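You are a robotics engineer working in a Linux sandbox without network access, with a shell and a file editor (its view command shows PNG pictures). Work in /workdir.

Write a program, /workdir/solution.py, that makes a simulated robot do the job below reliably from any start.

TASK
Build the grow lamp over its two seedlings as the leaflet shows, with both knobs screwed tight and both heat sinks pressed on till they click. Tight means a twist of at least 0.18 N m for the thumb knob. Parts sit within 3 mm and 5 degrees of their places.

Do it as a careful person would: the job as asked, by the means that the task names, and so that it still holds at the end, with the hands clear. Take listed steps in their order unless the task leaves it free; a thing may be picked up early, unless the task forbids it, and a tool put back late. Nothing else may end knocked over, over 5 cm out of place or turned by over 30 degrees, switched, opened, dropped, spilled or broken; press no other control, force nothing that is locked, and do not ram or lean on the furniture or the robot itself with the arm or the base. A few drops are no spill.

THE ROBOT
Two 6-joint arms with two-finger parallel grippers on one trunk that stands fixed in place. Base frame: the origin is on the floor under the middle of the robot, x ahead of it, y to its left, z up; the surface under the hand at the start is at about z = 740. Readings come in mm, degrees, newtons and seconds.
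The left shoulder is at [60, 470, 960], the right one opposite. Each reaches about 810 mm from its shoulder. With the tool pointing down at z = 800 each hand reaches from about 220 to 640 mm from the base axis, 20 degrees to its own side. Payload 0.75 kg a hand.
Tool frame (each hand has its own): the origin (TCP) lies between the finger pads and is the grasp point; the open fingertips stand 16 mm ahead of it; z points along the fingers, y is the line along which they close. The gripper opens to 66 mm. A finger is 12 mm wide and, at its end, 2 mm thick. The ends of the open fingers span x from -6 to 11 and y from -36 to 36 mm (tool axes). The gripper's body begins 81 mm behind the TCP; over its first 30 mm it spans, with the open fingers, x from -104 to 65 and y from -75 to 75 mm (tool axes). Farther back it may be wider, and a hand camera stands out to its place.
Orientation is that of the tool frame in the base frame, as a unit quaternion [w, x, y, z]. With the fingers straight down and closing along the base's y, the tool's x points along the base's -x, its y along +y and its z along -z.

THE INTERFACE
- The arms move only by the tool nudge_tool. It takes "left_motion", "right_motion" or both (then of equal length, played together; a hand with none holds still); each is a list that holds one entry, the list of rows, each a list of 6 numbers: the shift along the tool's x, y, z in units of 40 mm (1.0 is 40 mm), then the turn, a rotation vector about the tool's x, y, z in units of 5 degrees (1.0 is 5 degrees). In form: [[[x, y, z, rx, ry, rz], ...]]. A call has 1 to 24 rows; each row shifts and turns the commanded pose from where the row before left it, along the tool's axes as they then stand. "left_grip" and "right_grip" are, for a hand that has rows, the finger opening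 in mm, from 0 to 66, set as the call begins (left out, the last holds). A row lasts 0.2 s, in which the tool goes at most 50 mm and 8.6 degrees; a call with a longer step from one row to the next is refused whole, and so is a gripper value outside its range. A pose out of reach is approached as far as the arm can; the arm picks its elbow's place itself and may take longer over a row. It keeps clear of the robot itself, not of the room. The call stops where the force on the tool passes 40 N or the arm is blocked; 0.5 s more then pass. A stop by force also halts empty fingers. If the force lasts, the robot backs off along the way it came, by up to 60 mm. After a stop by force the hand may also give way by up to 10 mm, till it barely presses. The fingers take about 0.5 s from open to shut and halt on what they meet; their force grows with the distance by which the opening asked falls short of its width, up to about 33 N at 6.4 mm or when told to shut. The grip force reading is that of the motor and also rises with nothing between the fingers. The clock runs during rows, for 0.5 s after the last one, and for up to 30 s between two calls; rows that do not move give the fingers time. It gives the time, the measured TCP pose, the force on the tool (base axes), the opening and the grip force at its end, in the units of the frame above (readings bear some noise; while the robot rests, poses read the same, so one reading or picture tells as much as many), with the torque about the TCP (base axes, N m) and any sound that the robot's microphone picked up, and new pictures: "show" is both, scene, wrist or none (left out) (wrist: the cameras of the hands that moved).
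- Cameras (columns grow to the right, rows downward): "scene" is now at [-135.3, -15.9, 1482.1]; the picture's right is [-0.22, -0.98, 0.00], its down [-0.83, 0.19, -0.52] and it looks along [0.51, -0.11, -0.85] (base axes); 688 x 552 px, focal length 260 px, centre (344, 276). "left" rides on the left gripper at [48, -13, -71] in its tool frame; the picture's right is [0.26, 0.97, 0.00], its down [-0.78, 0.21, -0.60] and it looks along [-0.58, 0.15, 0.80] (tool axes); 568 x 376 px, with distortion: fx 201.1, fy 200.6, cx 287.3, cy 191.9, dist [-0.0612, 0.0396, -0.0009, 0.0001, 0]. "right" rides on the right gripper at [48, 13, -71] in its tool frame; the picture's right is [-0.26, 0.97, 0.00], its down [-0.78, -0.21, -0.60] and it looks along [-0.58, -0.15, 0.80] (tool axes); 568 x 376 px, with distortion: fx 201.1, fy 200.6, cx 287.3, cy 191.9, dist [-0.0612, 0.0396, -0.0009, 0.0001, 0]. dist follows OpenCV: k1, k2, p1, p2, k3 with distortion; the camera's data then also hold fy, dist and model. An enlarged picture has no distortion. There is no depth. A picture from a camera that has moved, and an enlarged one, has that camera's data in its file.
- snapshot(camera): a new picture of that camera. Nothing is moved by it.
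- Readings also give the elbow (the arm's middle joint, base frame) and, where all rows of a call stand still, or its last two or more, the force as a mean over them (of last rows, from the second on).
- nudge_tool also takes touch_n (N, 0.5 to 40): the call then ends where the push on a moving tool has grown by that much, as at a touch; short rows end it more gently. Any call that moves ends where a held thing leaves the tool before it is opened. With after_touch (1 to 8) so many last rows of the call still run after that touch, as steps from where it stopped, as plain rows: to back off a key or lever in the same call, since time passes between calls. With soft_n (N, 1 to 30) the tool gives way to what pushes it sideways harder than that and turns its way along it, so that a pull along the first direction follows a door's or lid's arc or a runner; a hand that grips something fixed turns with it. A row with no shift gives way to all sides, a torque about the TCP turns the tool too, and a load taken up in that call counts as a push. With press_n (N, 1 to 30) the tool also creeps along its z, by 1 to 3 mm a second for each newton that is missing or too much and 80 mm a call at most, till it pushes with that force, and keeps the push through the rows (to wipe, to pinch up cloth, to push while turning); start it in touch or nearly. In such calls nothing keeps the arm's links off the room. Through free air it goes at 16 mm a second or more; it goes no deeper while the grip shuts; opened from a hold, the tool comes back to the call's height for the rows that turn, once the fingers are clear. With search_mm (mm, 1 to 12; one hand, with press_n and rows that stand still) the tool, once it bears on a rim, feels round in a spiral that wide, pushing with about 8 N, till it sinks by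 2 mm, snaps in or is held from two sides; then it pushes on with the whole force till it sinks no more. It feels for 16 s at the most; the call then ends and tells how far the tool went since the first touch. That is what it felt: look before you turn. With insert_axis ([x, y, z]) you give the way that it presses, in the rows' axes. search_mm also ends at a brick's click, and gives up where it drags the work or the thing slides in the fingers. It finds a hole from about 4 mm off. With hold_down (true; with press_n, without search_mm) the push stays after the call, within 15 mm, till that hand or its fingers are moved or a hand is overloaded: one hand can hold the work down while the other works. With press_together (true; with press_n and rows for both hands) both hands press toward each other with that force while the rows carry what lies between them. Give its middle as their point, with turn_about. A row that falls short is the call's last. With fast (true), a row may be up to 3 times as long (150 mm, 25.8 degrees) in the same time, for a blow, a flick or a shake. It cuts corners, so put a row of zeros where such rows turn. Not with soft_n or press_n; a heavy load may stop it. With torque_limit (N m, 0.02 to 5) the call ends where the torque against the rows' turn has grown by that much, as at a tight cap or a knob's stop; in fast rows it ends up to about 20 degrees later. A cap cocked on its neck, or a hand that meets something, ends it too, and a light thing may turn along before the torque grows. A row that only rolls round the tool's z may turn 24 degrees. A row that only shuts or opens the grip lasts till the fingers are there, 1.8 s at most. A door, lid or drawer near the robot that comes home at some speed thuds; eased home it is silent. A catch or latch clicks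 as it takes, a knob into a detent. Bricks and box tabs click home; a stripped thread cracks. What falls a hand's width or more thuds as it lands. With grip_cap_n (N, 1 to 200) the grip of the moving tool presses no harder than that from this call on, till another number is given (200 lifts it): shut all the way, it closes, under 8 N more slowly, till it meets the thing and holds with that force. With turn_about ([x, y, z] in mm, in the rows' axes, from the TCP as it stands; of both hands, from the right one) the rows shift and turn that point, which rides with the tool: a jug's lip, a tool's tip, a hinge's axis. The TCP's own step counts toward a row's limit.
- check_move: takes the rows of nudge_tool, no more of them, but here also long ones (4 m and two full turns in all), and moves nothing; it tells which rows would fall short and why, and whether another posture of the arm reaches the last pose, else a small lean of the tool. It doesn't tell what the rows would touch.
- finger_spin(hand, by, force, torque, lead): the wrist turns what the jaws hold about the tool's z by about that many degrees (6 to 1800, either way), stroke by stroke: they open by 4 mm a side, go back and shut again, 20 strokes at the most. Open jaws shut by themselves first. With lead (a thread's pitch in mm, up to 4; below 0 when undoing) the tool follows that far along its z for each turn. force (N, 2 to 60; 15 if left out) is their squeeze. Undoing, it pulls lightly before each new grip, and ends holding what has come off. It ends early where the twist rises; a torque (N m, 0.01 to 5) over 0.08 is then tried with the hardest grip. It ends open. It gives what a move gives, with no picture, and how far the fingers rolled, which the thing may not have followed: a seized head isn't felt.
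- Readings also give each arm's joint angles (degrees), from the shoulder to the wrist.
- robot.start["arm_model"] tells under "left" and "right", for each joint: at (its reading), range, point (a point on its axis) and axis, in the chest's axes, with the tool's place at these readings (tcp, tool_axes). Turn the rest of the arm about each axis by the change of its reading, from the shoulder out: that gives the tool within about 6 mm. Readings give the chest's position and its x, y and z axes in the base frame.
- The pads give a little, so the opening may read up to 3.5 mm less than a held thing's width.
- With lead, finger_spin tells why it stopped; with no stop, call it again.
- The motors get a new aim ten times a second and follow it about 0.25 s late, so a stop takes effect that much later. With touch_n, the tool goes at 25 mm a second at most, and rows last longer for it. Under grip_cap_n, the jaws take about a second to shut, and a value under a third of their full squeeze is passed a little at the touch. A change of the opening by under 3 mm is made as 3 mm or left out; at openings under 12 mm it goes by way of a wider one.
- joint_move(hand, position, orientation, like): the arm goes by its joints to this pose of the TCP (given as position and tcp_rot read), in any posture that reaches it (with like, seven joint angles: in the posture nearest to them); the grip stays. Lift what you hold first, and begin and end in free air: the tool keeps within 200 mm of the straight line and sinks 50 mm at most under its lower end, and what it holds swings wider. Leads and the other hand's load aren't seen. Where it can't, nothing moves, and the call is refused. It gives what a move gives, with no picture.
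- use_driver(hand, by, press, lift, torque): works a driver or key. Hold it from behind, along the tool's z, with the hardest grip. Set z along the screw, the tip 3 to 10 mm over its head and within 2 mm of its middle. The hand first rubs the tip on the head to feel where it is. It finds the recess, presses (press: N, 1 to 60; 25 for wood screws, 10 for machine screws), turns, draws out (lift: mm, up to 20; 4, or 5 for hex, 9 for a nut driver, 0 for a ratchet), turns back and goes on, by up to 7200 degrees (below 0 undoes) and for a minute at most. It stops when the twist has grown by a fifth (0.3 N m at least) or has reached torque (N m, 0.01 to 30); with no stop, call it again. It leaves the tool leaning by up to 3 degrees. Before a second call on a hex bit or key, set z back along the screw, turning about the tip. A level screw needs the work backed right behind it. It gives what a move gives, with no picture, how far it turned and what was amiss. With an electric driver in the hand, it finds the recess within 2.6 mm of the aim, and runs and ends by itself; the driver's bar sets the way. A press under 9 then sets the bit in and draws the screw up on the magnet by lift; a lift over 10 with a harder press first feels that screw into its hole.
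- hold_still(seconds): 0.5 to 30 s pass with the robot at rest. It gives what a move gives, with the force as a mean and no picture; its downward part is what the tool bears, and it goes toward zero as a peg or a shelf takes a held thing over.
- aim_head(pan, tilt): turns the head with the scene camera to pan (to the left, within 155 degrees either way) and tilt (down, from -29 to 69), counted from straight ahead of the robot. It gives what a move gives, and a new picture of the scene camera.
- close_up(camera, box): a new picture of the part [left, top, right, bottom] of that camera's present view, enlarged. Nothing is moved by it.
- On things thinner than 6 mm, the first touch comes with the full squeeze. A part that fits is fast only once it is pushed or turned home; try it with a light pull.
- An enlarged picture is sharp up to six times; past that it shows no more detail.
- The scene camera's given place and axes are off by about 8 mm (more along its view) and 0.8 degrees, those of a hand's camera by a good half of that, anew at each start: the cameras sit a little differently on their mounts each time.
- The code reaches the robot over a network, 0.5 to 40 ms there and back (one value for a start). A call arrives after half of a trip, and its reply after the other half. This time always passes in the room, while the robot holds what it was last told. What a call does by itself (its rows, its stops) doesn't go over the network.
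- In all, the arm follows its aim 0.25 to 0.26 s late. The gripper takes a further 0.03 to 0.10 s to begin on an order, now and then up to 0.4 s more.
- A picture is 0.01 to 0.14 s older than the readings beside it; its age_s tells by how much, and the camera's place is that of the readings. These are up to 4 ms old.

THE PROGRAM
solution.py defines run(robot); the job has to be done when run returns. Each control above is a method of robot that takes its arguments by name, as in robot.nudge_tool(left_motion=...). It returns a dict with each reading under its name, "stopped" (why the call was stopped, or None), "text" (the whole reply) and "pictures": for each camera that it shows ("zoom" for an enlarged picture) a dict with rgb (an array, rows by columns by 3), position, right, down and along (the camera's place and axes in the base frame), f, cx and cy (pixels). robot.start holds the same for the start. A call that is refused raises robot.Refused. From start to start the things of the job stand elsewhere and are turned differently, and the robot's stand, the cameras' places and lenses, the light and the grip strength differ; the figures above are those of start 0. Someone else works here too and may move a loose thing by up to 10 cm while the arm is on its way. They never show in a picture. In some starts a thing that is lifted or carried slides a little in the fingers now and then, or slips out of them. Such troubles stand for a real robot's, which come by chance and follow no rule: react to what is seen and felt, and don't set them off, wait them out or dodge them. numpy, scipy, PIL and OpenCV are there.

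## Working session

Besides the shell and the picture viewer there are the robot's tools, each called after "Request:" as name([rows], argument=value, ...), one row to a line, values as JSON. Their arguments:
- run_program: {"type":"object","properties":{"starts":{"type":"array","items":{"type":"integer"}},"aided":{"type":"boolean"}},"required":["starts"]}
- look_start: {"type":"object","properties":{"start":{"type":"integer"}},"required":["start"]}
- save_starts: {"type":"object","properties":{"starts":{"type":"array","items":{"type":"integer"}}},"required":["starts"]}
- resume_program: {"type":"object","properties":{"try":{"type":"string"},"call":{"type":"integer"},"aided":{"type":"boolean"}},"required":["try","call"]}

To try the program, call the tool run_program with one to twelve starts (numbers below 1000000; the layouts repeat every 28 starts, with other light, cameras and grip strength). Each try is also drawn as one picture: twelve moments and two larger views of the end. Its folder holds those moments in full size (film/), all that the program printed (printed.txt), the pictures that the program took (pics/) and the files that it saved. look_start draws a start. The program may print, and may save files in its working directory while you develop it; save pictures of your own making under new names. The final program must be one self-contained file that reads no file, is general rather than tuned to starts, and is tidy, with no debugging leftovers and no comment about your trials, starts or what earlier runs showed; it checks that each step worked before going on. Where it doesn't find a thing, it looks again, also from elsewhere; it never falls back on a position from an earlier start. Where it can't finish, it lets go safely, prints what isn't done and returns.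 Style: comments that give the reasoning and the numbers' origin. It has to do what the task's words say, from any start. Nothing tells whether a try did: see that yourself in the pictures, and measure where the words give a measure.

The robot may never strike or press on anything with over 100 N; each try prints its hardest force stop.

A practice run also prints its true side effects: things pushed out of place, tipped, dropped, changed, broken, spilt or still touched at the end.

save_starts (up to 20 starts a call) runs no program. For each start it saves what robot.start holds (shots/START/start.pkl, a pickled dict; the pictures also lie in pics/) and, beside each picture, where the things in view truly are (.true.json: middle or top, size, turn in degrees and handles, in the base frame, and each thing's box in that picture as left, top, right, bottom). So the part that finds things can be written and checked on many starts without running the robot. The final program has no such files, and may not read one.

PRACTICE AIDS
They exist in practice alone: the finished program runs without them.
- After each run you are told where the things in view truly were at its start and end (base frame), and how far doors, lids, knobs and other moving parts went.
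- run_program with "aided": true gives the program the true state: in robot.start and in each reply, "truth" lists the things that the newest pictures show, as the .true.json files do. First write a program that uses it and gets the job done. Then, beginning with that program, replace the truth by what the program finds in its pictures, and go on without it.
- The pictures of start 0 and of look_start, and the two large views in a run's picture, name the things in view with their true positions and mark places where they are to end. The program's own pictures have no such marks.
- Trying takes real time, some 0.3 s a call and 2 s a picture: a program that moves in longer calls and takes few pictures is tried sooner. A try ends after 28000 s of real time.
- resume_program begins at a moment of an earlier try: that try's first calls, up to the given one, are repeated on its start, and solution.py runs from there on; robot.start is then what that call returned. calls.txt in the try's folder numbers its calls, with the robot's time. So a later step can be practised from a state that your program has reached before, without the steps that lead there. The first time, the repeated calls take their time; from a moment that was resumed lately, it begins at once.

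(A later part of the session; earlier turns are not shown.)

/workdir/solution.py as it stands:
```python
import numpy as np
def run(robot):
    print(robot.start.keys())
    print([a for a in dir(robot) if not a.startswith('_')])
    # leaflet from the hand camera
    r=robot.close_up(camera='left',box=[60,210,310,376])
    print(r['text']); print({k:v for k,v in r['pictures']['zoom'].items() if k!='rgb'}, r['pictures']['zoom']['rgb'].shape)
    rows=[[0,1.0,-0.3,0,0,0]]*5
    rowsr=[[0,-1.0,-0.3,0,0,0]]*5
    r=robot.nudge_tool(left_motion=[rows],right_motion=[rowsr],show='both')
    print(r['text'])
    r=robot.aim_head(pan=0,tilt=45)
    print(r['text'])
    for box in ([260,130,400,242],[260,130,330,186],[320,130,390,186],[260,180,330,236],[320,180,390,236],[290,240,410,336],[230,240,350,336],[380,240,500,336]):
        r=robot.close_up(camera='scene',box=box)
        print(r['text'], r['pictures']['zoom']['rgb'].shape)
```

```bash
cd /workdir; ls -R runs/004_start0; cat runs/004_start0/calls.txt; head -c 600 runs/004_start0/printed.txt
```

```text
runs/004_start0:
calls.txt
film
film.png
pics
printed.txt
solution.py

runs/004_start0/film:
00_0s.png
01_0s.png
02_2s.png
03_2s.png
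04_2s.png
05_2s.png
06_3s.png
07_3s.png
08_3s.png
09_3s.png
10_3s.png
11_3s.png

runs/004_start0/pics:
000_left.json
000_left.png
000_right.json
000_right.png
000_scene.json
000_scene.png
001_zoom.json
001_zoom.png
002_left.json
002_left.png
002_right.json
002_right.png
002_scene.json
002_scene.png
003_scene.json
003_scene.png
004_zoom.json
004_zoom.png
005_zoom.json
005_zoom.png
006_zoom.json
006_zoom.png
007_zoom.json
007_zoom.png
008_zoom.json
008_zoom.png
009_zoom.json
009_zoom.png
010_zoom.json
010_zoom.png
011_zoom.json
011_zoom.png
1 0.0 s close_up
2 1.6 s nudge_tool
3 2.8 s aim_head
4 2.8 s close_up
5 2.8 s close_up
6 2.9 s close_up
7 2.9 s close_up
8 2.9 s close_up
9 2.9 s close_up
10 2.9 s close_up
11 3.0 s close_up
dict_keys(['stopped', 'text', 'time', 'left_position', 'left_tcp_rot', 'left_force', 'left_torque', 'left_finger_gap', 'left_finger_force', 'left_joint angles', 'left_elbow', 'right_position', 'right_tcp_rot', 'right_force', 'right_torque', 'right_finger_gap', 'right_finger_force', 'right_joint angles', 'right_elbow', 'chest position', 'chest axes', 'head pan, tilt', 'truth', 'pictures', 'arm_model'])
['Refused', 'start']
2.20 times; it has an f, cx and cy of its own
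{'position': array([ 288.5,   97.2, 1098.4]), 'right': array([-0.2533,  0.9674,  0.0109]), 'down': array([0.7811, 0.1979, 0.5923
```

View /workdir/runs/004_start0/film.png

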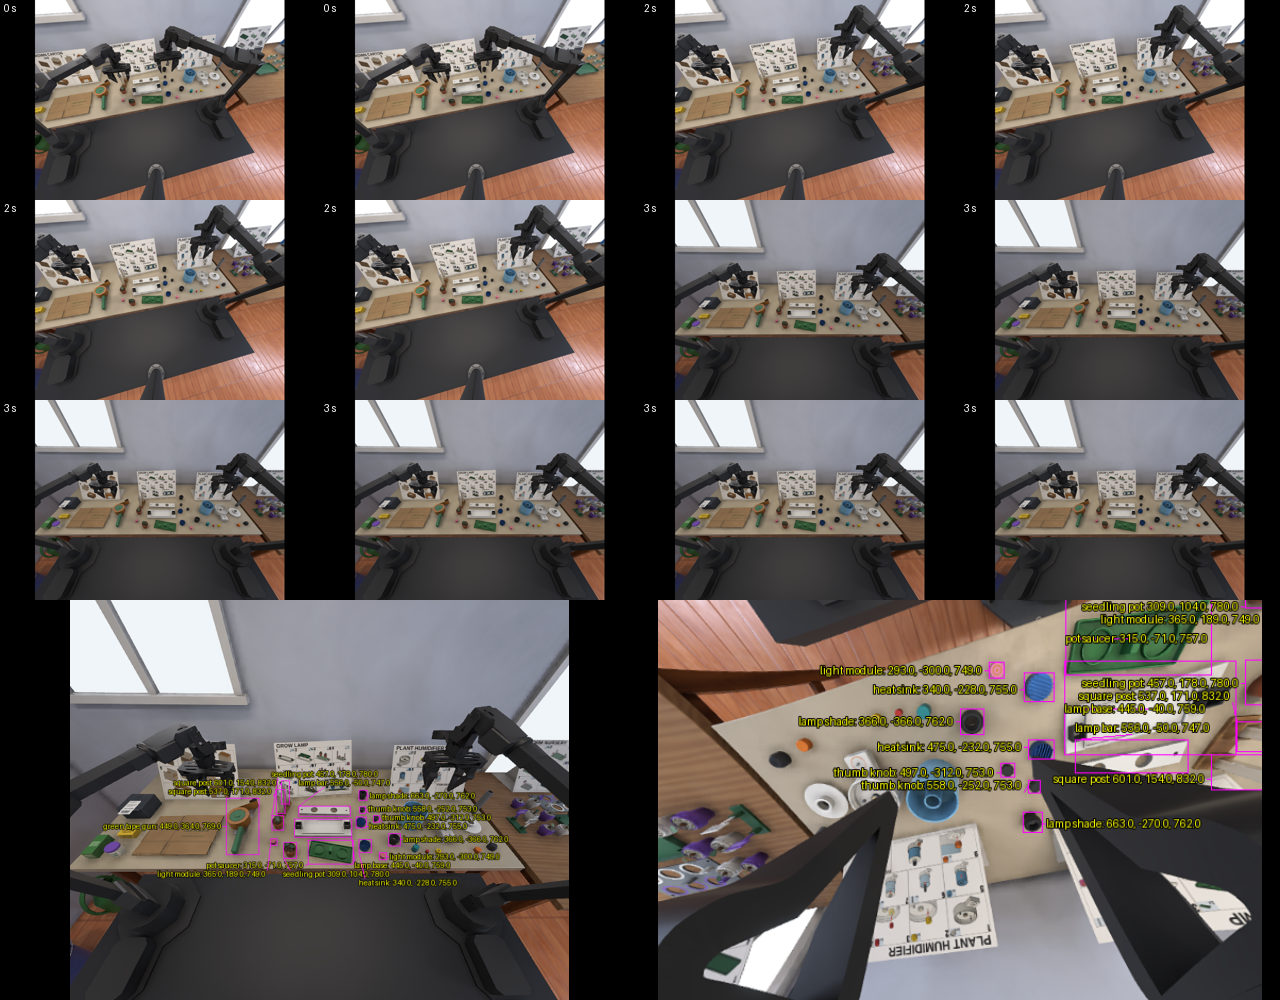

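View /workdir/runs/004_start0/pics/004_zoom.png

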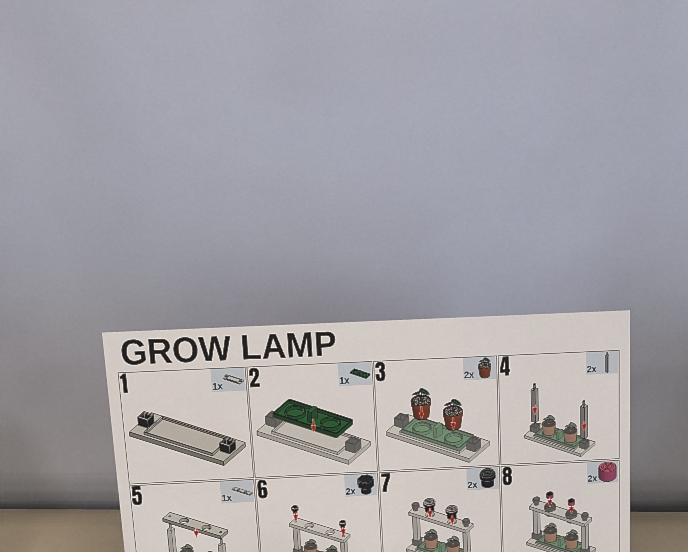

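View /workdir/runs/004_start0/pics/009_zoom.png

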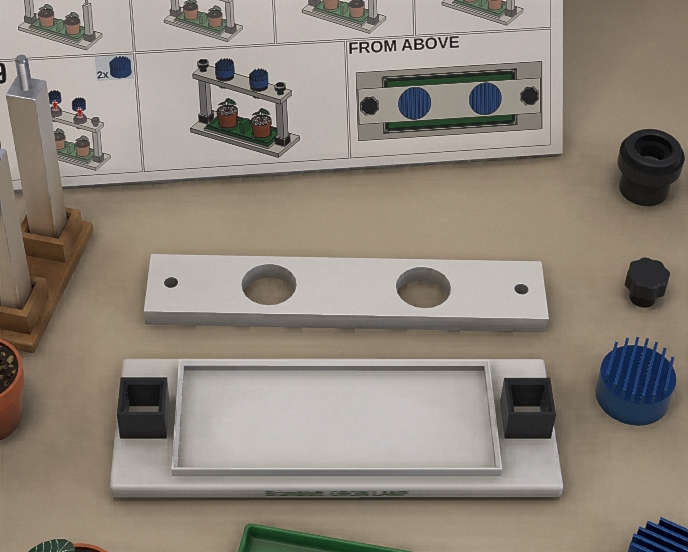

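View /workdir/runs/004_start0/pics/001_zoom.png

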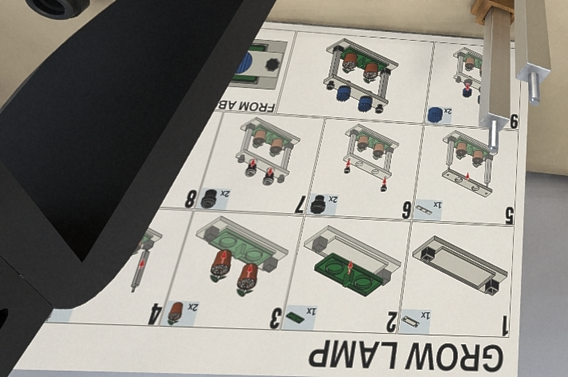

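```bash
mkdir -p /workdir/dev && cd /workdir; cat > dev/lib0.py <<'E'
import numpy as np, pickle, time
from scipy.spatial.transform import Rotation as Rot
np.set_printoptions(precision=2,suppress=True,linewidth=200)
def q2R(q): return Rot.from_quat([q[1],q[2],q[3],q[0]]).as_matrix()
def rv(v): return Rot.from_rotvec(np.radians(v)).as_matrix()
def logR(R): return np.degrees(Rot.from_matrix(R).as_rotvec())
DOWN=np.diag([-1.,1,-1])
def down(yaw=0,pitch=0): return rv([0,0,yaw])@rv([0,-pitch,0])@DOWN
class Bot:
    def __init__(s,robot):
        s.r=robot; s.last=robot.start; s.cmd={h:s.pose(h) for h in('left','right')}; s.log=[]
        s.truth={}
    def pose(s,h): return np.array(s.last[h+'_position']),q2R(s.last[h+'_tcp_rot'])
    def call(s,name,**k):
        r=getattr(s.r,name)(**k)
        if 'left_position' in r: s.last=r
        s.log.append((name,k,{a:b for a,b in r.items() if a!='pictures'},{a:{x:y for x,y in b.items() if x!='rgb'} for a,b in r.get('pictures',{}).items()},dict(s.cmd)))
        return r
    def rows(s,h,p,R,step=30,rstep=7,n=None):
        p0,R0=s.cmd[h]; w=logR(R0.T@R)
        if n is None: n=int(max(1,np.ceil(np.linalg.norm(p-p0)/step),np.ceil(np.linalg.norm(w)/rstep)))
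        out=[]
        for i in range(n):
            Ri=R0@rv(w*i/n)
            out.append([*(Ri.T@(p-p0)/n/40),*(w/n/5)])
        return [[float(x) for x in r] for r in out]
    def go(s,h,p,R=None,grip=None,step=30,n=None,pad=0,**k):
        p=np.array(p,float); R=s.cmd[h][1] if R is None else R
        rows=s.rows(h,p,R,step,n=n)+[[0.]*6]*pad
        s.cmd[h]=(p,R)
        while rows:
            a={h+'_motion':[rows[:24]]}; rows=rows[24:]
            if grip is not None: a[h+'_grip']=grip
            r=s.call('nudge_tool',**a,**k)
        return r
    def show(s,h,tag=''):
        p,R=s.pose(h); c,C=s.cmd[h]
        print(tag,h,'t',s.last['time'],'cmd',c,'err',p-c,'rot',logR(R@C.T),'F',np.array(s.last[h+'_force']),'gap',s.last[h+'_finger_gap'],s.last[h+'_finger_force'],s.last['stopped'] or '')
    def zoom_at(s,cam,P,half,pic):
        d=np.array(P)-pic['position']; z=d@pic['along']
        u=pic['cx']+pic['f']*(d@pic['right'])/z; v=pic['cy']+pic['f']*(d@pic['down'])/z
        H,W=pic['rgb'].shape[:2]; hv=pic['f']*half/z; hu=hv*W/H
        u=min(max(u,hu),W-hu); v=min(max(v,hv),H-hv)
        return s.call('close_up',camera=cam,box=[float(u-hu),float(v-hv),float(u+hu),float(v+hv)])
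    def save(s): pickle.dump(s.log,open('log.pkl','wb'))
E
cat > dev/e1.py <<'E'
def run(robot):
    b=Bot(robot)
    print(robot.start['truth'])
    for i in range(3):
        b.go('right',b.cmd['right'][0]); b.show('right','zero')
    b.go('left',[300,330,1060],down()); b.show('left')
    # leaflet
    r=b.go('right',[560,-60,1000],down(0,35),show='wrist'); b.show('right')
    pic=r['pictures']['right']
    b.call('close_up',camera='right',box=[130,0,430,200])
    def look(h,P,half,hh=110,yaw=0,dx=0,pitch=0):
        r=b.go(h,[P[0]+dx,P[1],P[2]+hh],down(yaw,pitch),show='wrist',pad=2); b.show(h)
        b.zoom_at(h,P,half,r['pictures'][h])
    b.go('right',[500,-250,950],down())
    look('right',[558,-252,753],35)
    look('right',[663,-270,762],45,dx=-50)
    look('right',[475,-232,755],45)
    look('right',[366,-366,762],45,dx=30)
    look('right',[293,-300,749],35,dx=-20)
    look('right',[315,-71,750],110,hh=160,dx=20)
    look('right',[445,-158,770],45,dx=20)
    look('right',[445,-40,760],110,hh=180,dx=20)
    look('right',[556,-50,754],110,hh=180,dx=20)
    b.go('right',[350,-330,1000],down())
    look('left',[309,104,790],60,hh=130,dx=0)
    look('left',[457,178,790],60,hh=130,dx=-60)
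    b.go('left',[400,178,1000],down())
    look('left',[537,171,900],50,hh=90,dx=-20)
    b.save()
E
cat dev/lib0.py dev/e1.py > solution.py
```

```text
(no output)
```

Request:
run_program(starts=[0], aided=true)

```text
start 0: the program ran to its end; ended at 36 s after 33 calls; force stops 0; side effects: none; picture: runs/005_start0/film.png
truly, at the start (base frame, mm): lamp base middle [445.0, -40.0, 759.0], turned -90.0 degrees; pot saucer middle [315.0, -71.0, 757.0], turned -102.0 degrees; lamp bar middle [556.0, -50.0, 747.0], turned -91.0 degrees; square post middle [537.0, 171.0, 832.0], turned -104.0 degrees; seedling pot middle [309.0, 104.0, 780.0], turned 62.0 degrees; lamp shade middle [663.0, -270.0, 762.0], turned -71.0 degrees; light module middle [365.0, 189.0, 749.0], turned 5.0 degrees; square post middle [601.0, 154.0, 832.0], turned -104.0 degrees; seedling pot middle [457.0, 178.0, 780.0], turned -167.0 degrees; lamp shade middle [366.0, -366.0, 762.0], turned 135.0 degrees; light module middle [293.0, -300.0, 749.0], turned 141.0 degrees; thumb knob middle [497.0, -312.0, 753.0], turned 81.0 degrees; heat sink middle [475.0, -232.0, 755.0], turned -110.0 degrees; thumb knob middle [558.0, -252.0, 753.0], turned 113.0 degrees; heat sink middle [340.0, -228.0, 755.0], turned 150.0 degrees; post holder middle [569.0, 163.0, 754.0], turned -104.0 degrees
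truly, at the end (base frame, mm): lamp base middle [445.0, -40.0, 759.0], turned -90.0 degrees; pot saucer middle [315.0, -71.0, 757.0], turned -102.0 degrees; lamp bar middle [556.0, -50.0, 747.0], turned -91.0 degrees; square post middle [537.0, 171.0, 832.0], turned -104.0 degrees; seedling pot middle [309.0, 104.0, 780.0], turned 62.0 degrees; lamp shade middle [663.0, -270.0, 762.0], turned -71.0 degrees; light module middle [365.0, 189.0, 749.0], turned 5.0 degrees; square post middle [601.0, 154.0, 832.0], turned -104.0 degrees; seedling pot middle [457.0, 178.0, 780.0], turned -167.0 degrees; lamp shade middle [366.0, -366.0, 762.0], turned 135.0 degrees; light module middle [293.0, -300.0, 749.0], turned 141.0 degrees; thumb knob middle [497.0, -312.0, 753.0], turned 81.0 degrees; heat sink middle [475.0, -232.0, 755.0], turned -110.0 degrees; thumb knob middle [558.0, -252.0, 753.0], turned 113.0 degrees; heat sink middle [340.0, -228.0, 755.0], turned 150.0 degrees; post holder middle [569.0, 163.0, 754.0], turned -104.0 degrees
-232.0, 755.0], 'size': [48.0, 48.0, 31.0], 'yaw': -110.0, 'tilt': 0, 'foot_top_z': [740.0, 771.0]}, {'name': 'thumb knob', 'centre': [558.0, -252.0, 753.0], 'size': [29.0, 29.0, 26.0], 'yaw': 113.0, 'tilt': 0, 'foot_top_z': [740.0, 766.0]}, {'name': 'heat sink', 'centre': [340.0, -228.0, 755.0], 'size': [48.0, 48.0, 31.0], 'yaw': 150.0, 'tilt': 0, 'foot_top_z': [740.0, 771.0]}, {'name': 'post holder', 'centre': [569.0, 163.0, 754.0], 'size': [44.0, 116.0, 28.0], 'yaw': -104.0, 'tilt': 0, 'foot_top_z': [740.0, 768.0]}]
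zero right t 0.8 cmd [ 307.8 -176.1 1080. ] err [0.  0.  0.1] rot [ 0.   -0.11  0.  ] F [-1.6 -1.  -1.3] gap 66.0 0.1 
zero right t 1.5 cmd [ 307.8 -176.1 1080. ] err [0.1 0.1 0.1] rot [ 0.   -0.11  0.  ] F [-0.7 -1.2 -1.2] gap 66.0 0.0 
zero right t 2.2 cmd [ 307.8 -176.1 1080. ] err [0.1 0.1 0.2] rot [ 0.   -0.11  0.  ] F [-2.  -1.5 -2.5] gap 66.0 0.1 
 left t 4.3 cmd [ 300.  330. 1060.] err [ 3.4 -2.7 -1.8] rot [-0.23  0.11 -0.23] F [ 5.2 -4.6  2.2] gap 66.0 0.1 
 right t 6.8 cmd [ 560.  -60. 1000.] err [-3.5  2.3  2.1] rot [0.04 0.56 0.25] F [-12.6 -14.6  -5.1] gap 66.0 0.1 
 right t 10.5 cmd [ 558. -252.  863.] err [-3.4  1.9  2.5] rot [0.11 0.46 0.23] F [-12.5  -5.1  -0.1] gap 66.0 0.0 
 right t 11.8 cmd [ 613. -270.  872.] err [-0.8  3.   1.7] rot [0.34 0.11 0.11] F [-20.5  -6.7  -1.1] gap 66.0 0.2 
 right t 13.8 cmd [ 475. -232.  865.] err [ -1.3  -1.  -14. ] rot [-0.57  1.72  0.11] F [13.1  6.  -1.7] gap 66.0 0.0 
 right t 15.9 cmd [ 396. -366.  872.] err [-0.9  2.5 -6.5] rot [0.   1.26 0.23] F [ 9.2  3.8 -2.7] gap 66.0 0.0 
 right t 17.9 cmd [ 273. -300.  859.] err [ 1.   1.3 -3.1] rot [-0.34  0.69  0.11] F [ 6.6  4.6 -1.9] gap 66.0 0.1 
 right t 20.6 cmd [335. -71. 910.] err [ 1.2 -1.   3.3] rot [ 0.23 -0.23  0.23] F [ -6.7 -10.5  -2.4] gap 66.0 0.0 
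 right t 22.8 cmd [ 465. -158.  880.] err [-2.1  0.4  2.6] rot [ 0.11 -0.23  0.23] F [-10.3  -7.7  -0.6] gap 66.0 0.0 
 right t 24.3 cmd [465. -40. 940.] err [ -0.3 -13.7  -4.5] rot [ 0.23 -0.11  0.23] F [-4.2 -6.7  0.2] gap 66.0 0.1 
 right t 25.1 cmd [576. -50. 934.] err [-111.1   -3.5    1.8] rot [ 0.23 -0.11  0.23] F [-2.7 -3.   0.5] gap 66.0 0.1 
 left t 31.1 cmd [309. 104. 920.] err [-1.4  3.   3.8] rot [ 0.11  0.   -0.34] F [-5.3  8.4 -0.1] gap 66.0 0.1 
 left t 32.9 cmd [397. 178. 920.] err [-3.   0.6  3.3] rot [-0.23 -0.34 -0.23] F [-8.   6.  -2.2] gap 66.0 0.0 
 left t 35.7 cmd [517. 171. 990.] err [-1.4 -1.3  2.8] rot [-0.23 -0.11 -0.11] F [-15.9  10.   -6.5] gap 66.0 0.2
```

```bash
cd /workdir; ls runs/005_start0 runs/005_start0/pics | tr '\n' ' '; cat > dev/sheet.py <<'E'
import sys,cv2,numpy as np
# sheet.py out cols scale files...
out,cols,sc=sys.argv[1],int(sys.argv[2]),float(sys.argv[3])
ims=[cv2.imread(f) for f in sys.argv[4:]]
ims=[cv2.resize(i,None,fx=sc,fy=sc,interpolation=cv2.INTER_AREA if sc<1 else cv2.INTER_CUBIC) for i in ims]
H=max(i.shape[0] for i in ims);W=max(i.shape[1] for i in ims)
rows=-(-len(ims)//cols)
S=np.zeros((rows*H,cols*W,3),np.uint8)
for k,(i,f) in enumerate(zip(ims,sys.argv[4:])):
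    y,x=k//cols*H,k%cols*W
    S[y:y+i.shape[0],x:x+i.shape[1]]=i
    cv2.putText(S,f.split('/')[-1][:-4],(x+3,y+12),0,0.4,(0,255,255),1)
cv2.imwrite(out,S)
E
python3 -c "
import pickle
L=pickle.load(open('runs/005_start0/log.pkl','rb'))
for i in (20,22): print(L[i][0],L[i][2]['text'][:1500]); print()
"; cd runs/005_start0/pics; python3 /workdir/dev/sheet.py /workdir/pics/a.png 2 1 $(ls *zoom.png | head -6)
```

```text
runs/005_start0: calls.txt film film.png log.pkl pics printed.txt solution.py  runs/005_start0/pics: 000_left.json 000_left.png 000_right.json 000_right.png 000_scene.json 000_scene.png 005_right.json 005_right.png 007_zoom.json 007_zoom.png 009_right.json 009_right.png 010_zoom.json 010_zoom.png 011_right.json 011_right.png 013_zoom.json 013_zoom.png 014_right.json 014_right.png 015_zoom.json 015_zoom.png 016_right.json 016_right.png 017_zoom.json 017_zoom.png 018_right.json 018_right.png 020_zoom.json 020_zoom.png 021_right.json 021_right.png 022_zoom.json 022_zoom.png 023_right.json 023_right.png 024_zoom.json 024_zoom.png 025_right.json 025_right.png 027_zoom.json 027_zoom.png 028_right.json 028_right.png 029_zoom.json 029_zoom.png 031_left.json 031_left.png 033_zoom.json 033_zoom.png 034_left.json 034_left.png 035_zoom.json 035_zoom.png 037_left.json 037_left.png 038_zoom.json 038_zoom.png close_up 3.35 times; it has an f, cx and cy of its own

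close_up 1.77 times; it has an f, cx and cy of its own
```

View /workdir/pics/a.png

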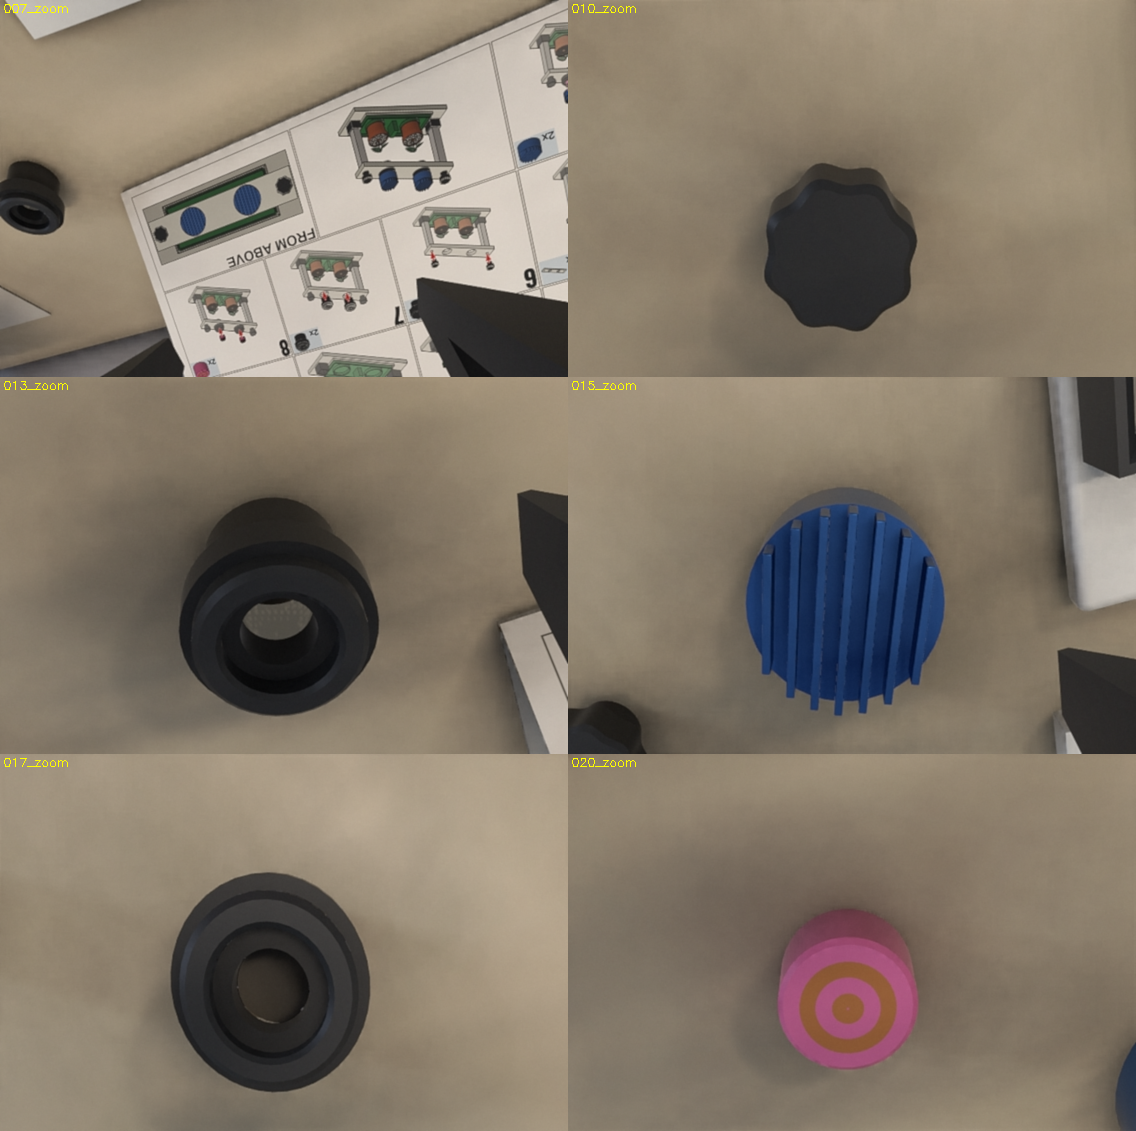

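```bash
cd /workdir; python3 -c "
import pickle
L=pickle.load(open('runs/005_start0/log.pkl','rb'))
for i in (21,23): print(L[i][0],L[i][2]['text'][:300], '...',L[i][2]['text'][-700:]); print()
"; cd runs/005_start0/pics; python3 /workdir/dev/sheet.py /workdir/pics/a.png 2 1 022_zoom.png 024_zoom.png 027_zoom.png 029_zoom.png 033_zoom.png 035_zoom.png 038_zoom.png 028_right.png
```

```text
nudge_tool time: 24.3
left_position: [301.6, 329.8, 1058.5]
left_tcp_rot: [-0.003, 0.001, 1.0, -0.002]
left_force: [2.6, -2.1, -0.5]
left_torque: [0.01, -0.12, -0.01]
left_finger_gap: 66.0
left_finger_force: 0.1
left_joint angles: [29.9, -15.0, 0.0, 106.3, 0.3, 88.9, 29.8]
left_elbow: [43.1, 480.0, 1265.0]
rig ...  angles: [29.9, -15.0, 0.0, 106.3, 0.3, 88.9, 29.8]
left_elbow: [43.1, 480.0, 1265.0]
right_position: [464.7, -53.7, 935.5]
right_tcp_rot: [0.001, -0.002, 1.0, 0.002]
right_force: [-4.2, -6.7, 0.2]
right_torque: [0.18, -0.14, 0.05]
right_finger_gap: 66.0
right_finger_force: 0.1
right_joint angles: [45.8, 60.4, 0.0, 14.4, 0.1, 105.1, 45.5]
right_elbow: [262.1, -261.9, 1055.9]
right hand out of reach, approached as far as the arm can: row 5 (row 5: the arm is stretched; short by 16.0 mm and 0.0 degrees)
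right joints allow a turn about the tool's z of: [130.0, -220.0]
chest position: [-0.1, 0.0, 960.0]
chest axes: [[1.0, 0.0, 0.0], [0.0, 1.0, 0.0], [0.0, 0.0, 1.0]]
head pan, tilt: [-12.5, 58.7]

nudge_tool time: 25.1
left_position: [301.6, 329.8, 1058.5]
left_tcp_rot: [-0.003, 0.001, 1.0, -0.002]
left_force: [2.4, -1.9, 0.6]
left_torque: [-0.05, -0.05, -0.01]
left_finger_gap: 66.0
left_finger_force: 0.1
left_joint angles: [29.9, -15.0, 0.0, 106.3, 0.3, 88.9, 29.8]
left_elbow: [43.1, 480.0, 1265.0]
rig ... t angles: [29.9, -15.0, 0.0, 106.3, 0.3, 88.9, 29.8]
left_elbow: [43.1, 480.0, 1265.0]
right_position: [464.9, -53.5, 935.8]
right_tcp_rot: [0.001, -0.002, 1.0, 0.002]
right_force: [-2.7, -3.0, 0.5]
right_torque: [0.2, -0.17, 0.05]
right_finger_gap: 66.0
right_finger_force: 0.1
right_joint angles: [45.8, 61.1, 0.0, 13.0, 0.1, 105.7, 45.5]
right_elbow: [263.0, -261.2, 1053.0]
right hand out of reach, approached as far as the arm can: row 1 (row 1: the arm is stretched; short by 27.0 mm and 0.0 degrees)
right joints allow a turn about the tool's z of: [130.0, -220.0]
chest position: [-0.1, 0.0, 960.0]
chest axes: [[1.0, 0.0, 0.0], [0.0, 1.0, 0.0], [0.0, 0.0, 1.0]]
head pan, tilt: [-12.5, 58.7]
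```

View /workdir/pics/a.png

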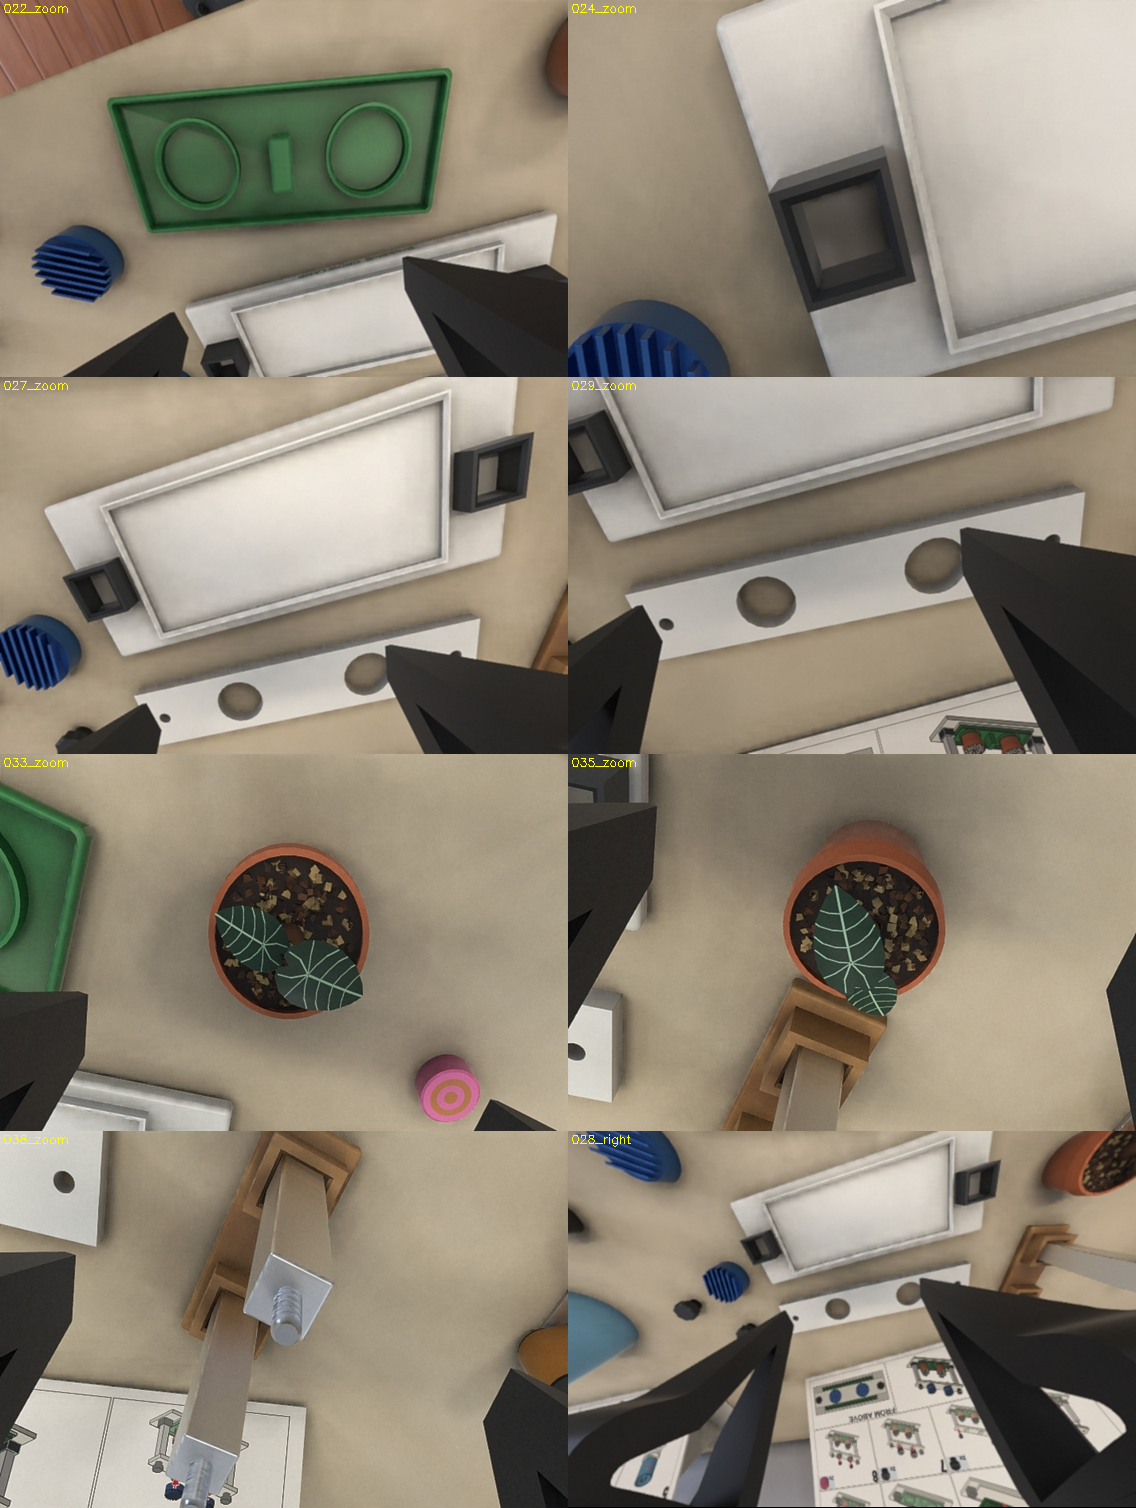

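```bash
cd /workdir; cat > dev/e2.py <<'E'
SH={'left':np.array([60,470,960.]),'right':np.array([60,-470,960.])}
def reach(h,p,R): return np.linalg.norm(p-200*R[:,2]-SH[h])
def run(robot):
    b=Bot(robot)
    rng=np.random.default_rng(1)
    base=[t for t in robot.start['truth'] if t['name']=='lamp base'][0]
    B=np.array(base['centre'])
    b.go('left',[250,400,1050],down()); b.go('right',[250,-400,1050],down())
    r=b.call('aim_head',pan=0,tilt=50)
    b.zoom_at('scene',B,120,r['pictures']['scene'])
    for h,s in (('right',-1),('left',1)):
        n=0
        while n<22:
            # a camera that looks at the base
            az=rng.uniform(-100,100)-s*30; pitch=rng.uniform(-5,40) if n%2 else rng.uniform(-5,10)
            azt=-s*rng.uniform(10,80)
            R=rv([0,0,azt])@rv([0,-pitch,0])@rv([0,0,az-azt])@DOWN
            p=np.array([rng.uniform(250,520),B[1]+s*rng.uniform(0,200),rng.uniform(940,1030) if s>0 else rng.uniform(860,1020)])
            if reach(h,p,R)>595: continue
            c=p+R@np.array([48,-13*s,-71]); d=R.T@(B-c); d/=np.linalg.norm(d)
            al=np.array([-0.58,0.15*s,0.8]); dn=np.array([-0.78,0.21*s,-0.6])
            if d@al<0.75 or d@dn>-0.15: continue
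            try:
                b.go(h,p,R,pad=3)
            except robot.Refused as e: print(e); continue
            b.show(h,str(n))
            b.call('close_up',camera=h,box=[80,0,490,271])
            if n==3:
                b.zoom_at('scene',p-70*R[:,2],130,r['pictures']['scene'])
            n+=1
        b.go(h,[250,400*s,1050],down())
    b.save()
E
cat dev/lib0.py dev/e2.py > solution.py; grep -h -o '"name": "[a-z ]*knob"' shots/11/pics/000_scene.true.json
```

```text
"name": "thumb knob"
"name": "thumb knob"
```

Request:
run_program(starts=[0,28], aided=true)

```text
start 0: the program ran to its end; ended at 168 s after 102 calls; force stops 0; side effects: none; picture: runs/006_start0/film.png
truly, at the start (base frame, mm): lamp base middle [445.0, -40.0, 759.0], turned -90.0 degrees; pot saucer middle [315.0, -71.0, 757.0], turned -102.0 degrees; lamp bar middle [556.0, -50.0, 747.0], turned -91.0 degrees; square post middle [537.0, 171.0, 832.0], turned -104.0 degrees; seedling pot middle [309.0, 104.0, 780.0], turned 62.0 degrees; lamp shade middle [663.0, -270.0, 762.0], turned -71.0 degrees; light module middle [365.0, 189.0, 749.0], turned 5.0 degrees; square post middle [601.0, 154.0, 832.0], turned -104.0 degrees; seedling pot middle [457.0, 178.0, 780.0], turned -167.0 degrees; lamp shade middle [366.0, -366.0, 762.0], turned 135.0 degrees; light module middle [293.0, -300.0, 749.0], turned 141.0 degrees; thumb knob middle [497.0, -312.0, 753.0], turned 81.0 degrees; heat sink middle [475.0, -232.0, 755.0], turned -110.0 degrees; thumb knob middle [558.0, -252.0, 753.0], turned 113.0 degrees; heat sink middle [340.0, -228.0, 755.0], turned 150.0 degrees; post holder middle [569.0, 163.0, 754.0], turned -104.0 degrees
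truly, at the end (base frame, mm): lamp base middle [445.0, -40.0, 759.0], turned -90.0 degrees; pot saucer middle [315.0, -71.0, 757.0], turned -102.0 degrees; lamp bar middle [556.0, -50.0, 747.0], turned -91.0 degrees; square post middle [537.0, 171.0, 832.0], turned -104.0 degrees; seedling pot middle [309.0, 104.0, 780.0], turned 62.0 degrees; lamp shade middle [663.0, -270.0, 762.0], turned -71.0 degrees; light module middle [365.0, 189.0, 749.0], turned 5.0 degrees; square post middle [601.0, 154.0, 832.0], turned -104.0 degrees; seedling pot middle [457.0, 178.0, 780.0], turned -167.0 degrees; lamp shade middle [366.0, -366.0, 762.0], turned 135.0 degrees; light module middle [293.0, -300.0, 749.0], turned 141.0 degrees; thumb knob middle [497.0, -312.0, 753.0], turned 81.0 degrees; heat sink middle [475.0, -232.0, 755.0], turned -110.0 degrees; thumb knob middle [558.0, -252.0, 753.0], turned 113.0 degrees; heat sink middle [340.0, -228.0, 755.0], turned 150.0 degrees; filter cartridge middle [325.0, -452.0, 756.0], turned 90.0 degrees
truly, parts that move: brown carton right bottom flap turns from 90 (shut) to 0 (open) degrees: -0 at the start, -0 to -0 on the way, -0 at the end
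 t 93.8 cmd [401.87 133.97 957.76] err [ -0.27  -1.17 -10.26] rot [ 0.85  1.11 -0.39] F [ 8.6 -9.   1.6] gap 66.0 0.0 
3 left t 97.0 cmd [454.45  22.5  972.51] err [-0.05  2.3   2.79] rot [-0.24  0.2   0.36] F [-5.3  6.4  0.8] gap 66.0 0.1 
4 left t 101.5 cmd [ 323.23   85.34 1012.26] err [ 0.97 -2.74 -9.26] rot [ 1.29  0.53 -0.16] F [  6.8 -10.4   3. ] gap 66.0 0.1 
5 left t 104.0 cmd [276.36  35.28 981.08] err [ 1.94 -0.38 -8.58] rot [1.   0.34 0.05] F [ 4.4 -9.8  1.7] gap 66.0 0.0 
6 left t 106.2 cmd [ 255.36   17.75 1010.27] err [1.04 1.85 2.83] rot [-0.38 -0.57 -0.18] F [-4.4 12.4 -5. ] gap 66.0 0.1 
7 left t 111.3 cmd [500.99 134.7  952.2 ] err [-1.49 -0.9   2.5 ] rot [-0.35 -0.26  0.25] F [-9.8  5.7 -2.6] gap 66.0 0.0 
8 left t 115.8 cmd [ 256.9    -6.4  1007.45] err [1.2  1.6  2.75] rot [-0.27 -0.73 -0.3 ] F [-4.4 12.8 -4.2] gap 66.0 0.0 
9 left t 121.2 cmd [451.45  31.81 947.85] err [-0.95 -0.81  4.15] rot [-0.44 -0.3  -0.08] F [-8.5  8.9 -1.8] gap 66.0 0.1 
10 left t 127.4 cmd [ 380.93   54.28 1018.45] err [  2.37  -1.38 -13.55] rot [ 1.24  0.71 -0.08] F [ 4.  -5.4 -0.3] gap 66.0 0.0 
11 left t 133.5 cmd [367.78  79.61 984.9 ] err [  1.02  -1.51 -10.7 ] rot [ 1.1   0.55 -0.23] F [ 7.  -9.4  0.6] gap 66.0 0.1 
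12 left t 136.2 cmd [413.86 105.71 951.76] err [-0.86 -0.21  3.24] rot [-0.35 -0.15 -0.49] F [-5.1  6.5 -0.9] gap 66.0 0.0 
13 left t 140.5 cmd [432.42 103.92 991.74] err [  2.68  -0.62 -10.74] rot [ 0.56  0.88 -0.16] F [ 9.3 -6.2  0.5] gap 66.0 0.0 
14 left t 146.6 cmd [421.63  31.23 959.27] err [1.37 1.07 3.43] rot [-0.22 -0.04  0.32] F [-3.1  4.3  0.2] gap 66.0 0.1 
15 left t 149.7 cmd [396.51  59.32 958.58] err [  1.59  -2.42 -14.68] rot [ 1.24  0.85 -0.63] F [  9.  -12.6   1.5] gap 66.0 0.1 
16 left t 152.1 cmd [347.11  68.47 973.15] err [  2.29  -0.87 -11.35] rot [ 1.24  0.95 -0.4 ] F [  8.5 -11.5   1.1] gap 66.0 0.0 
17 left t 154.2 cmd [355.41  59.44 956.23] err [  0.29  -1.54 -11.63] rot [ 0.88  0.65 -0.51] F [ 3.9 -5.2 -1.5] gap 66.0 0.0 
18 left t 155.9 cmd [308.96  30.27 974.58] err [1.54 1.33 3.12] rot [-0.43 -0.36  0.26] F [-6.6 12.5 -3.2] gap 66.0 0.1 
19 left t 158.3 cmd [409.25  60.46 943.39] err [ -0.25  -1.76 -11.59] rot [ 0.86  1.06 -0.12] F [ 7.8 -8.2 -1.4] gap 66.0 0.0 
20 left t 160.8 cmd [ 327.09   81.86 1015.28] err [0.71 2.24 3.62] rot [-0.56 -0.2   0.16] F [-7.  10.2 -4.1] gap 66.0 0.2 
21 left t 165.1 cmd [ 370.11   76.08 1013.27] err [  1.09  -2.28 -10.17] rot [ 1.17  0.69 -0.02] F [ 6.7 -9.9  2.2] gap 66.0 0.1

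start 28: the program ran to its end; ended at 169 s after 102 calls; force stops 0; side effects: none; picture: runs/006_start28/film.png
truly, at the start (base frame, mm): lamp base middle [445.0, -40.0, 759.0], turned -90.0 degrees; pot saucer middle [315.0, -71.0, 757.0], turned -102.0 degrees; lamp bar middle [556.0, -49.0, 747.0], turned -91.0 degrees; square post middle [537.0, 171.0, 832.0], turned -104.0 degrees; seedling pot middle [309.0, 104.0, 780.0], turned 62.0 degrees; lamp shade middle [663.0, -270.0, 762.0], turned -71.0 degrees; light module middle [365.0, 189.0, 749.0], turned 5.0 degrees; square post middle [601.0, 155.0, 832.0], turned -104.0 degrees; seedling pot middle [457.0, 178.0, 780.0], turned -167.0 degrees; lamp shade middle [366.0, -365.0, 762.0], turned 135.0 degrees; light module middle [293.0, -299.0, 749.0], turned 141.0 degrees; thumb knob middle [497.0, -312.0, 753.0], turned 81.0 degrees; heat sink middle [475.0, -232.0, 755.0], turned -110.0 degrees; thumb knob middle [558.0, -252.0, 753.0], turned 113.0 degrees; heat sink middle [340.0, -228.0, 755.0], turned 150.0 degrees; filter cartridge middle [325.0, -452.0, 756.0], turned 90.0 degrees
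truly, at the end (base frame, mm): lamp base middle [445.0, -40.0, 759.0], turned -90.0 degrees; pot saucer middle [315.0, -71.0, 757.0], turned -102.0 degrees; lamp bar middle [556.0, -49.0, 747.0], turned -91.0 degrees; square post middle [537.0, 171.0, 832.0], turned -104.0 degrees; seedling pot middle [309.0, 104.0, 780.0], turned 62.0 degrees; lamp shade middle [663.0, -270.0, 762.0], turned -71.0 degrees; light module middle [365.0, 189.0, 749.0], turned 5.0 degrees; square post middle [601.0, 155.0, 832.0], turned -104.0 degrees; seedling pot middle [457.0, 178.0, 780.0], turned -167.0 degrees; lamp shade middle [366.0, -365.0, 762.0], turned 135.0 degrees; light module middle [293.0, -299.0, 749.0], turned 141.0 degrees; thumb knob middle [497.0, -312.0, 753.0], turned 81.0 degrees; heat sink middle [475.0, -232.0, 755.0], turned -110.0 degrees; thumb knob middle [558.0, -252.0, 753.0], turned 113.0 degrees; heat sink middle [340.0, -228.0, 755.0], turned 150.0 degrees; filter cartridge middle [325.0, -452.0, 756.0], turned 90.0 degrees
truly, parts that move: brown carton right bottom flap turns from 90 (shut) to 0 (open) degrees: -0 at the start, -0 to -0 on the way, -0 at the end
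2 cmd [401.87 133.97 957.76] err [ -0.27  -1.97 -10.06] rot [ 1.01  0.81 -0.59] F [ 9.2 -9.4  0. ] gap 66.0 0.0 
3 left t 97.4 cmd [454.45  22.5  972.51] err [-0.35  2.1   3.59] rot [-0.06  0.12  0.6 ] F [-6.8  9.4 -1.4] gap 66.0 0.0 
4 left t 102.0 cmd [ 323.23   85.34 1012.26] err [  0.17  -1.84 -10.16] rot [ 1.17  0.51 -0.39] F [ 5.9 -9.3  1.9] gap 66.0 0.1 
5 left t 104.5 cmd [276.36  35.28 981.08] err [ 1.44 -0.68 -8.08] rot [1.1  0.41 0.14] F [ 4.8 -8.9  0.6] gap 66.0 0.0 
6 left t 106.7 cmd [ 255.36   17.75 1010.27] err [0.64 1.45 2.73] rot [-0.48 -0.62 -0.18] F [-5.1 11.7 -5.1] gap 66.0 0.1 
7 left t 111.9 cmd [500.99 134.7  952.2 ] err [-0.39 -0.3   2.8 ] rot [-0.26 -0.36  0.11] F [-10.4   6.6  -2.1] gap 66.0 0.0 
8 left t 116.4 cmd [ 256.9    -6.4  1007.45] err [2.4  1.5  2.65] rot [-0.19 -0.59 -0.3 ] F [-5.7 12.8 -4.9] gap 66.0 0.0 
9 left t 121.8 cmd [451.45  31.81 947.85] err [-0.85 -0.81  2.75] rot [-0.21 -0.26  0.19] F [-11.6  14.2  -2.8] gap 66.0 0.1 
10 left t 128.1 cmd [ 380.93   54.28 1018.45] err [  3.47  -1.88 -13.55] rot [ 1.14  0.66 -0.09] F [ 6.3 -8.1 -0.1] gap 66.0 0.1 
11 left t 134.2 cmd [367.78  79.61 984.9 ] err [  0.02  -1.71 -11.2 ] rot [0.75 0.79 0.21] F [ 6.8 -9.2  1.9] gap 66.0 0.2 
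12 left t 136.9 cmd [413.86 105.71 951.76] err [-1.16 -0.31  2.64] rot [-0.34 -0.15 -0.59] F [-7.2  5.8 -1. ] gap 66.0 0.2 
13 left t 141.3 cmd [432.42 103.92 991.74] err [ 1.68 -0.22 -9.34] rot [ 0.62  0.75 -0.22] F [ 8.4 -5.9 -0.2] gap 66.0 0.1 
14 left t 147.4 cmd [421.63  31.23 959.27] err [0.47 0.87 4.13] rot [-0.54 -0.03  0.14] F [-10.1  12.1  -3.8] gap 66.0 0.0 
15 left t 150.6 cmd [396.51  59.32 958.58] err [ -0.21  -1.22 -14.68] rot [ 0.99  0.79 -0.49] F [ 8.7 -9.6  0.1] gap 66.0 0.0 
16 left t 152.9 cmd [347.11  68.47 973.15] err [  2.49   0.23 -11.45] rot [ 0.91  0.8  -0.05] F [  9.5 -11.8   2.4] gap 66.0 0.0 
17 left t 155.1 cmd [355.41  59.44 956.23] err [  0.79  -1.24 -11.73] rot [ 1.03  0.6  -0.36] F [  8.1 -10.7   1.1] gap 66.0 0.0 
18 left t 156.8 cmd [308.96  30.27 974.58] err [1.44 2.03 3.72] rot [-0.54 -0.39  0.26] F [-5.9 12.  -3.3] gap 66.0 0.2 
19 left t 159.2 cmd [409.25  60.46 943.39] err [ -1.05  -1.26 -11.49] rot [ 0.95  1.13 -0.4 ] F [ 6.5 -7.1 -1.5] gap 66.0 0.1 
20 left t 161.8 cmd [ 327.09   81.86 1015.28] err [0.81 1.24 3.02] rot [-0.65 -0.33  0.16] F [-6.9 10.5 -4.1] gap 66.0 0.0 
21 left t 166.1 cmd [ 370.11   76.08 1013.27] err [  0.59  -2.08 -10.17] rot [ 0.85  0.82 -0.16] F [  6.7 -10.6   2.5] gap 66.0 0.1
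```

```bash
cd /workdir; cat > dev/data.py <<'E'
import pickle,glob,json,cv2,numpy as np
def load(run):
    """pictures of a run in call order, each with the last readings"""
    L=pickle.load(open(run+'/log.pkl','rb'))
    files=sorted(f for f in glob.glob(run+'/pics/*.png') if not f.split('/')[-1].startswith('000_'))
    out=[];last=None;i=0
    for name,k,r,pics,cmd in L:
        if 'left_position' in r: last=r
        n=len(pics); fs=files[i:i+n]; i+=n
        for c,p in pics.items():
            f=[x for x in fs if x.endswith(c+'.png')][0]
            out.append(dict(file=f,cam=k.get('camera',c),kind=c,pic=p,read=last,cmd=cmd,truth=r.get('truth')))
    return out
E
cd dev; python3 -c "
import data
D=data.load('../runs/006_start0')
print([(d['file'][-12:],d['cam']) for d in D if d['cam']=='scene'])
import os
fs=[d['file'] for d in D if d['cam']=='scene' and d['kind']=='zoom']
os.system('python3 sheet.py ../pics/a.png 2 1 '+' '.join(fs+[D[3]['file']]))
"
```

```text
[('03_scene.png', 'scene'), ('004_zoom.png', 'scene'), ('016_zoom.png', 'scene'), ('075_zoom.png', 'scene')]
```

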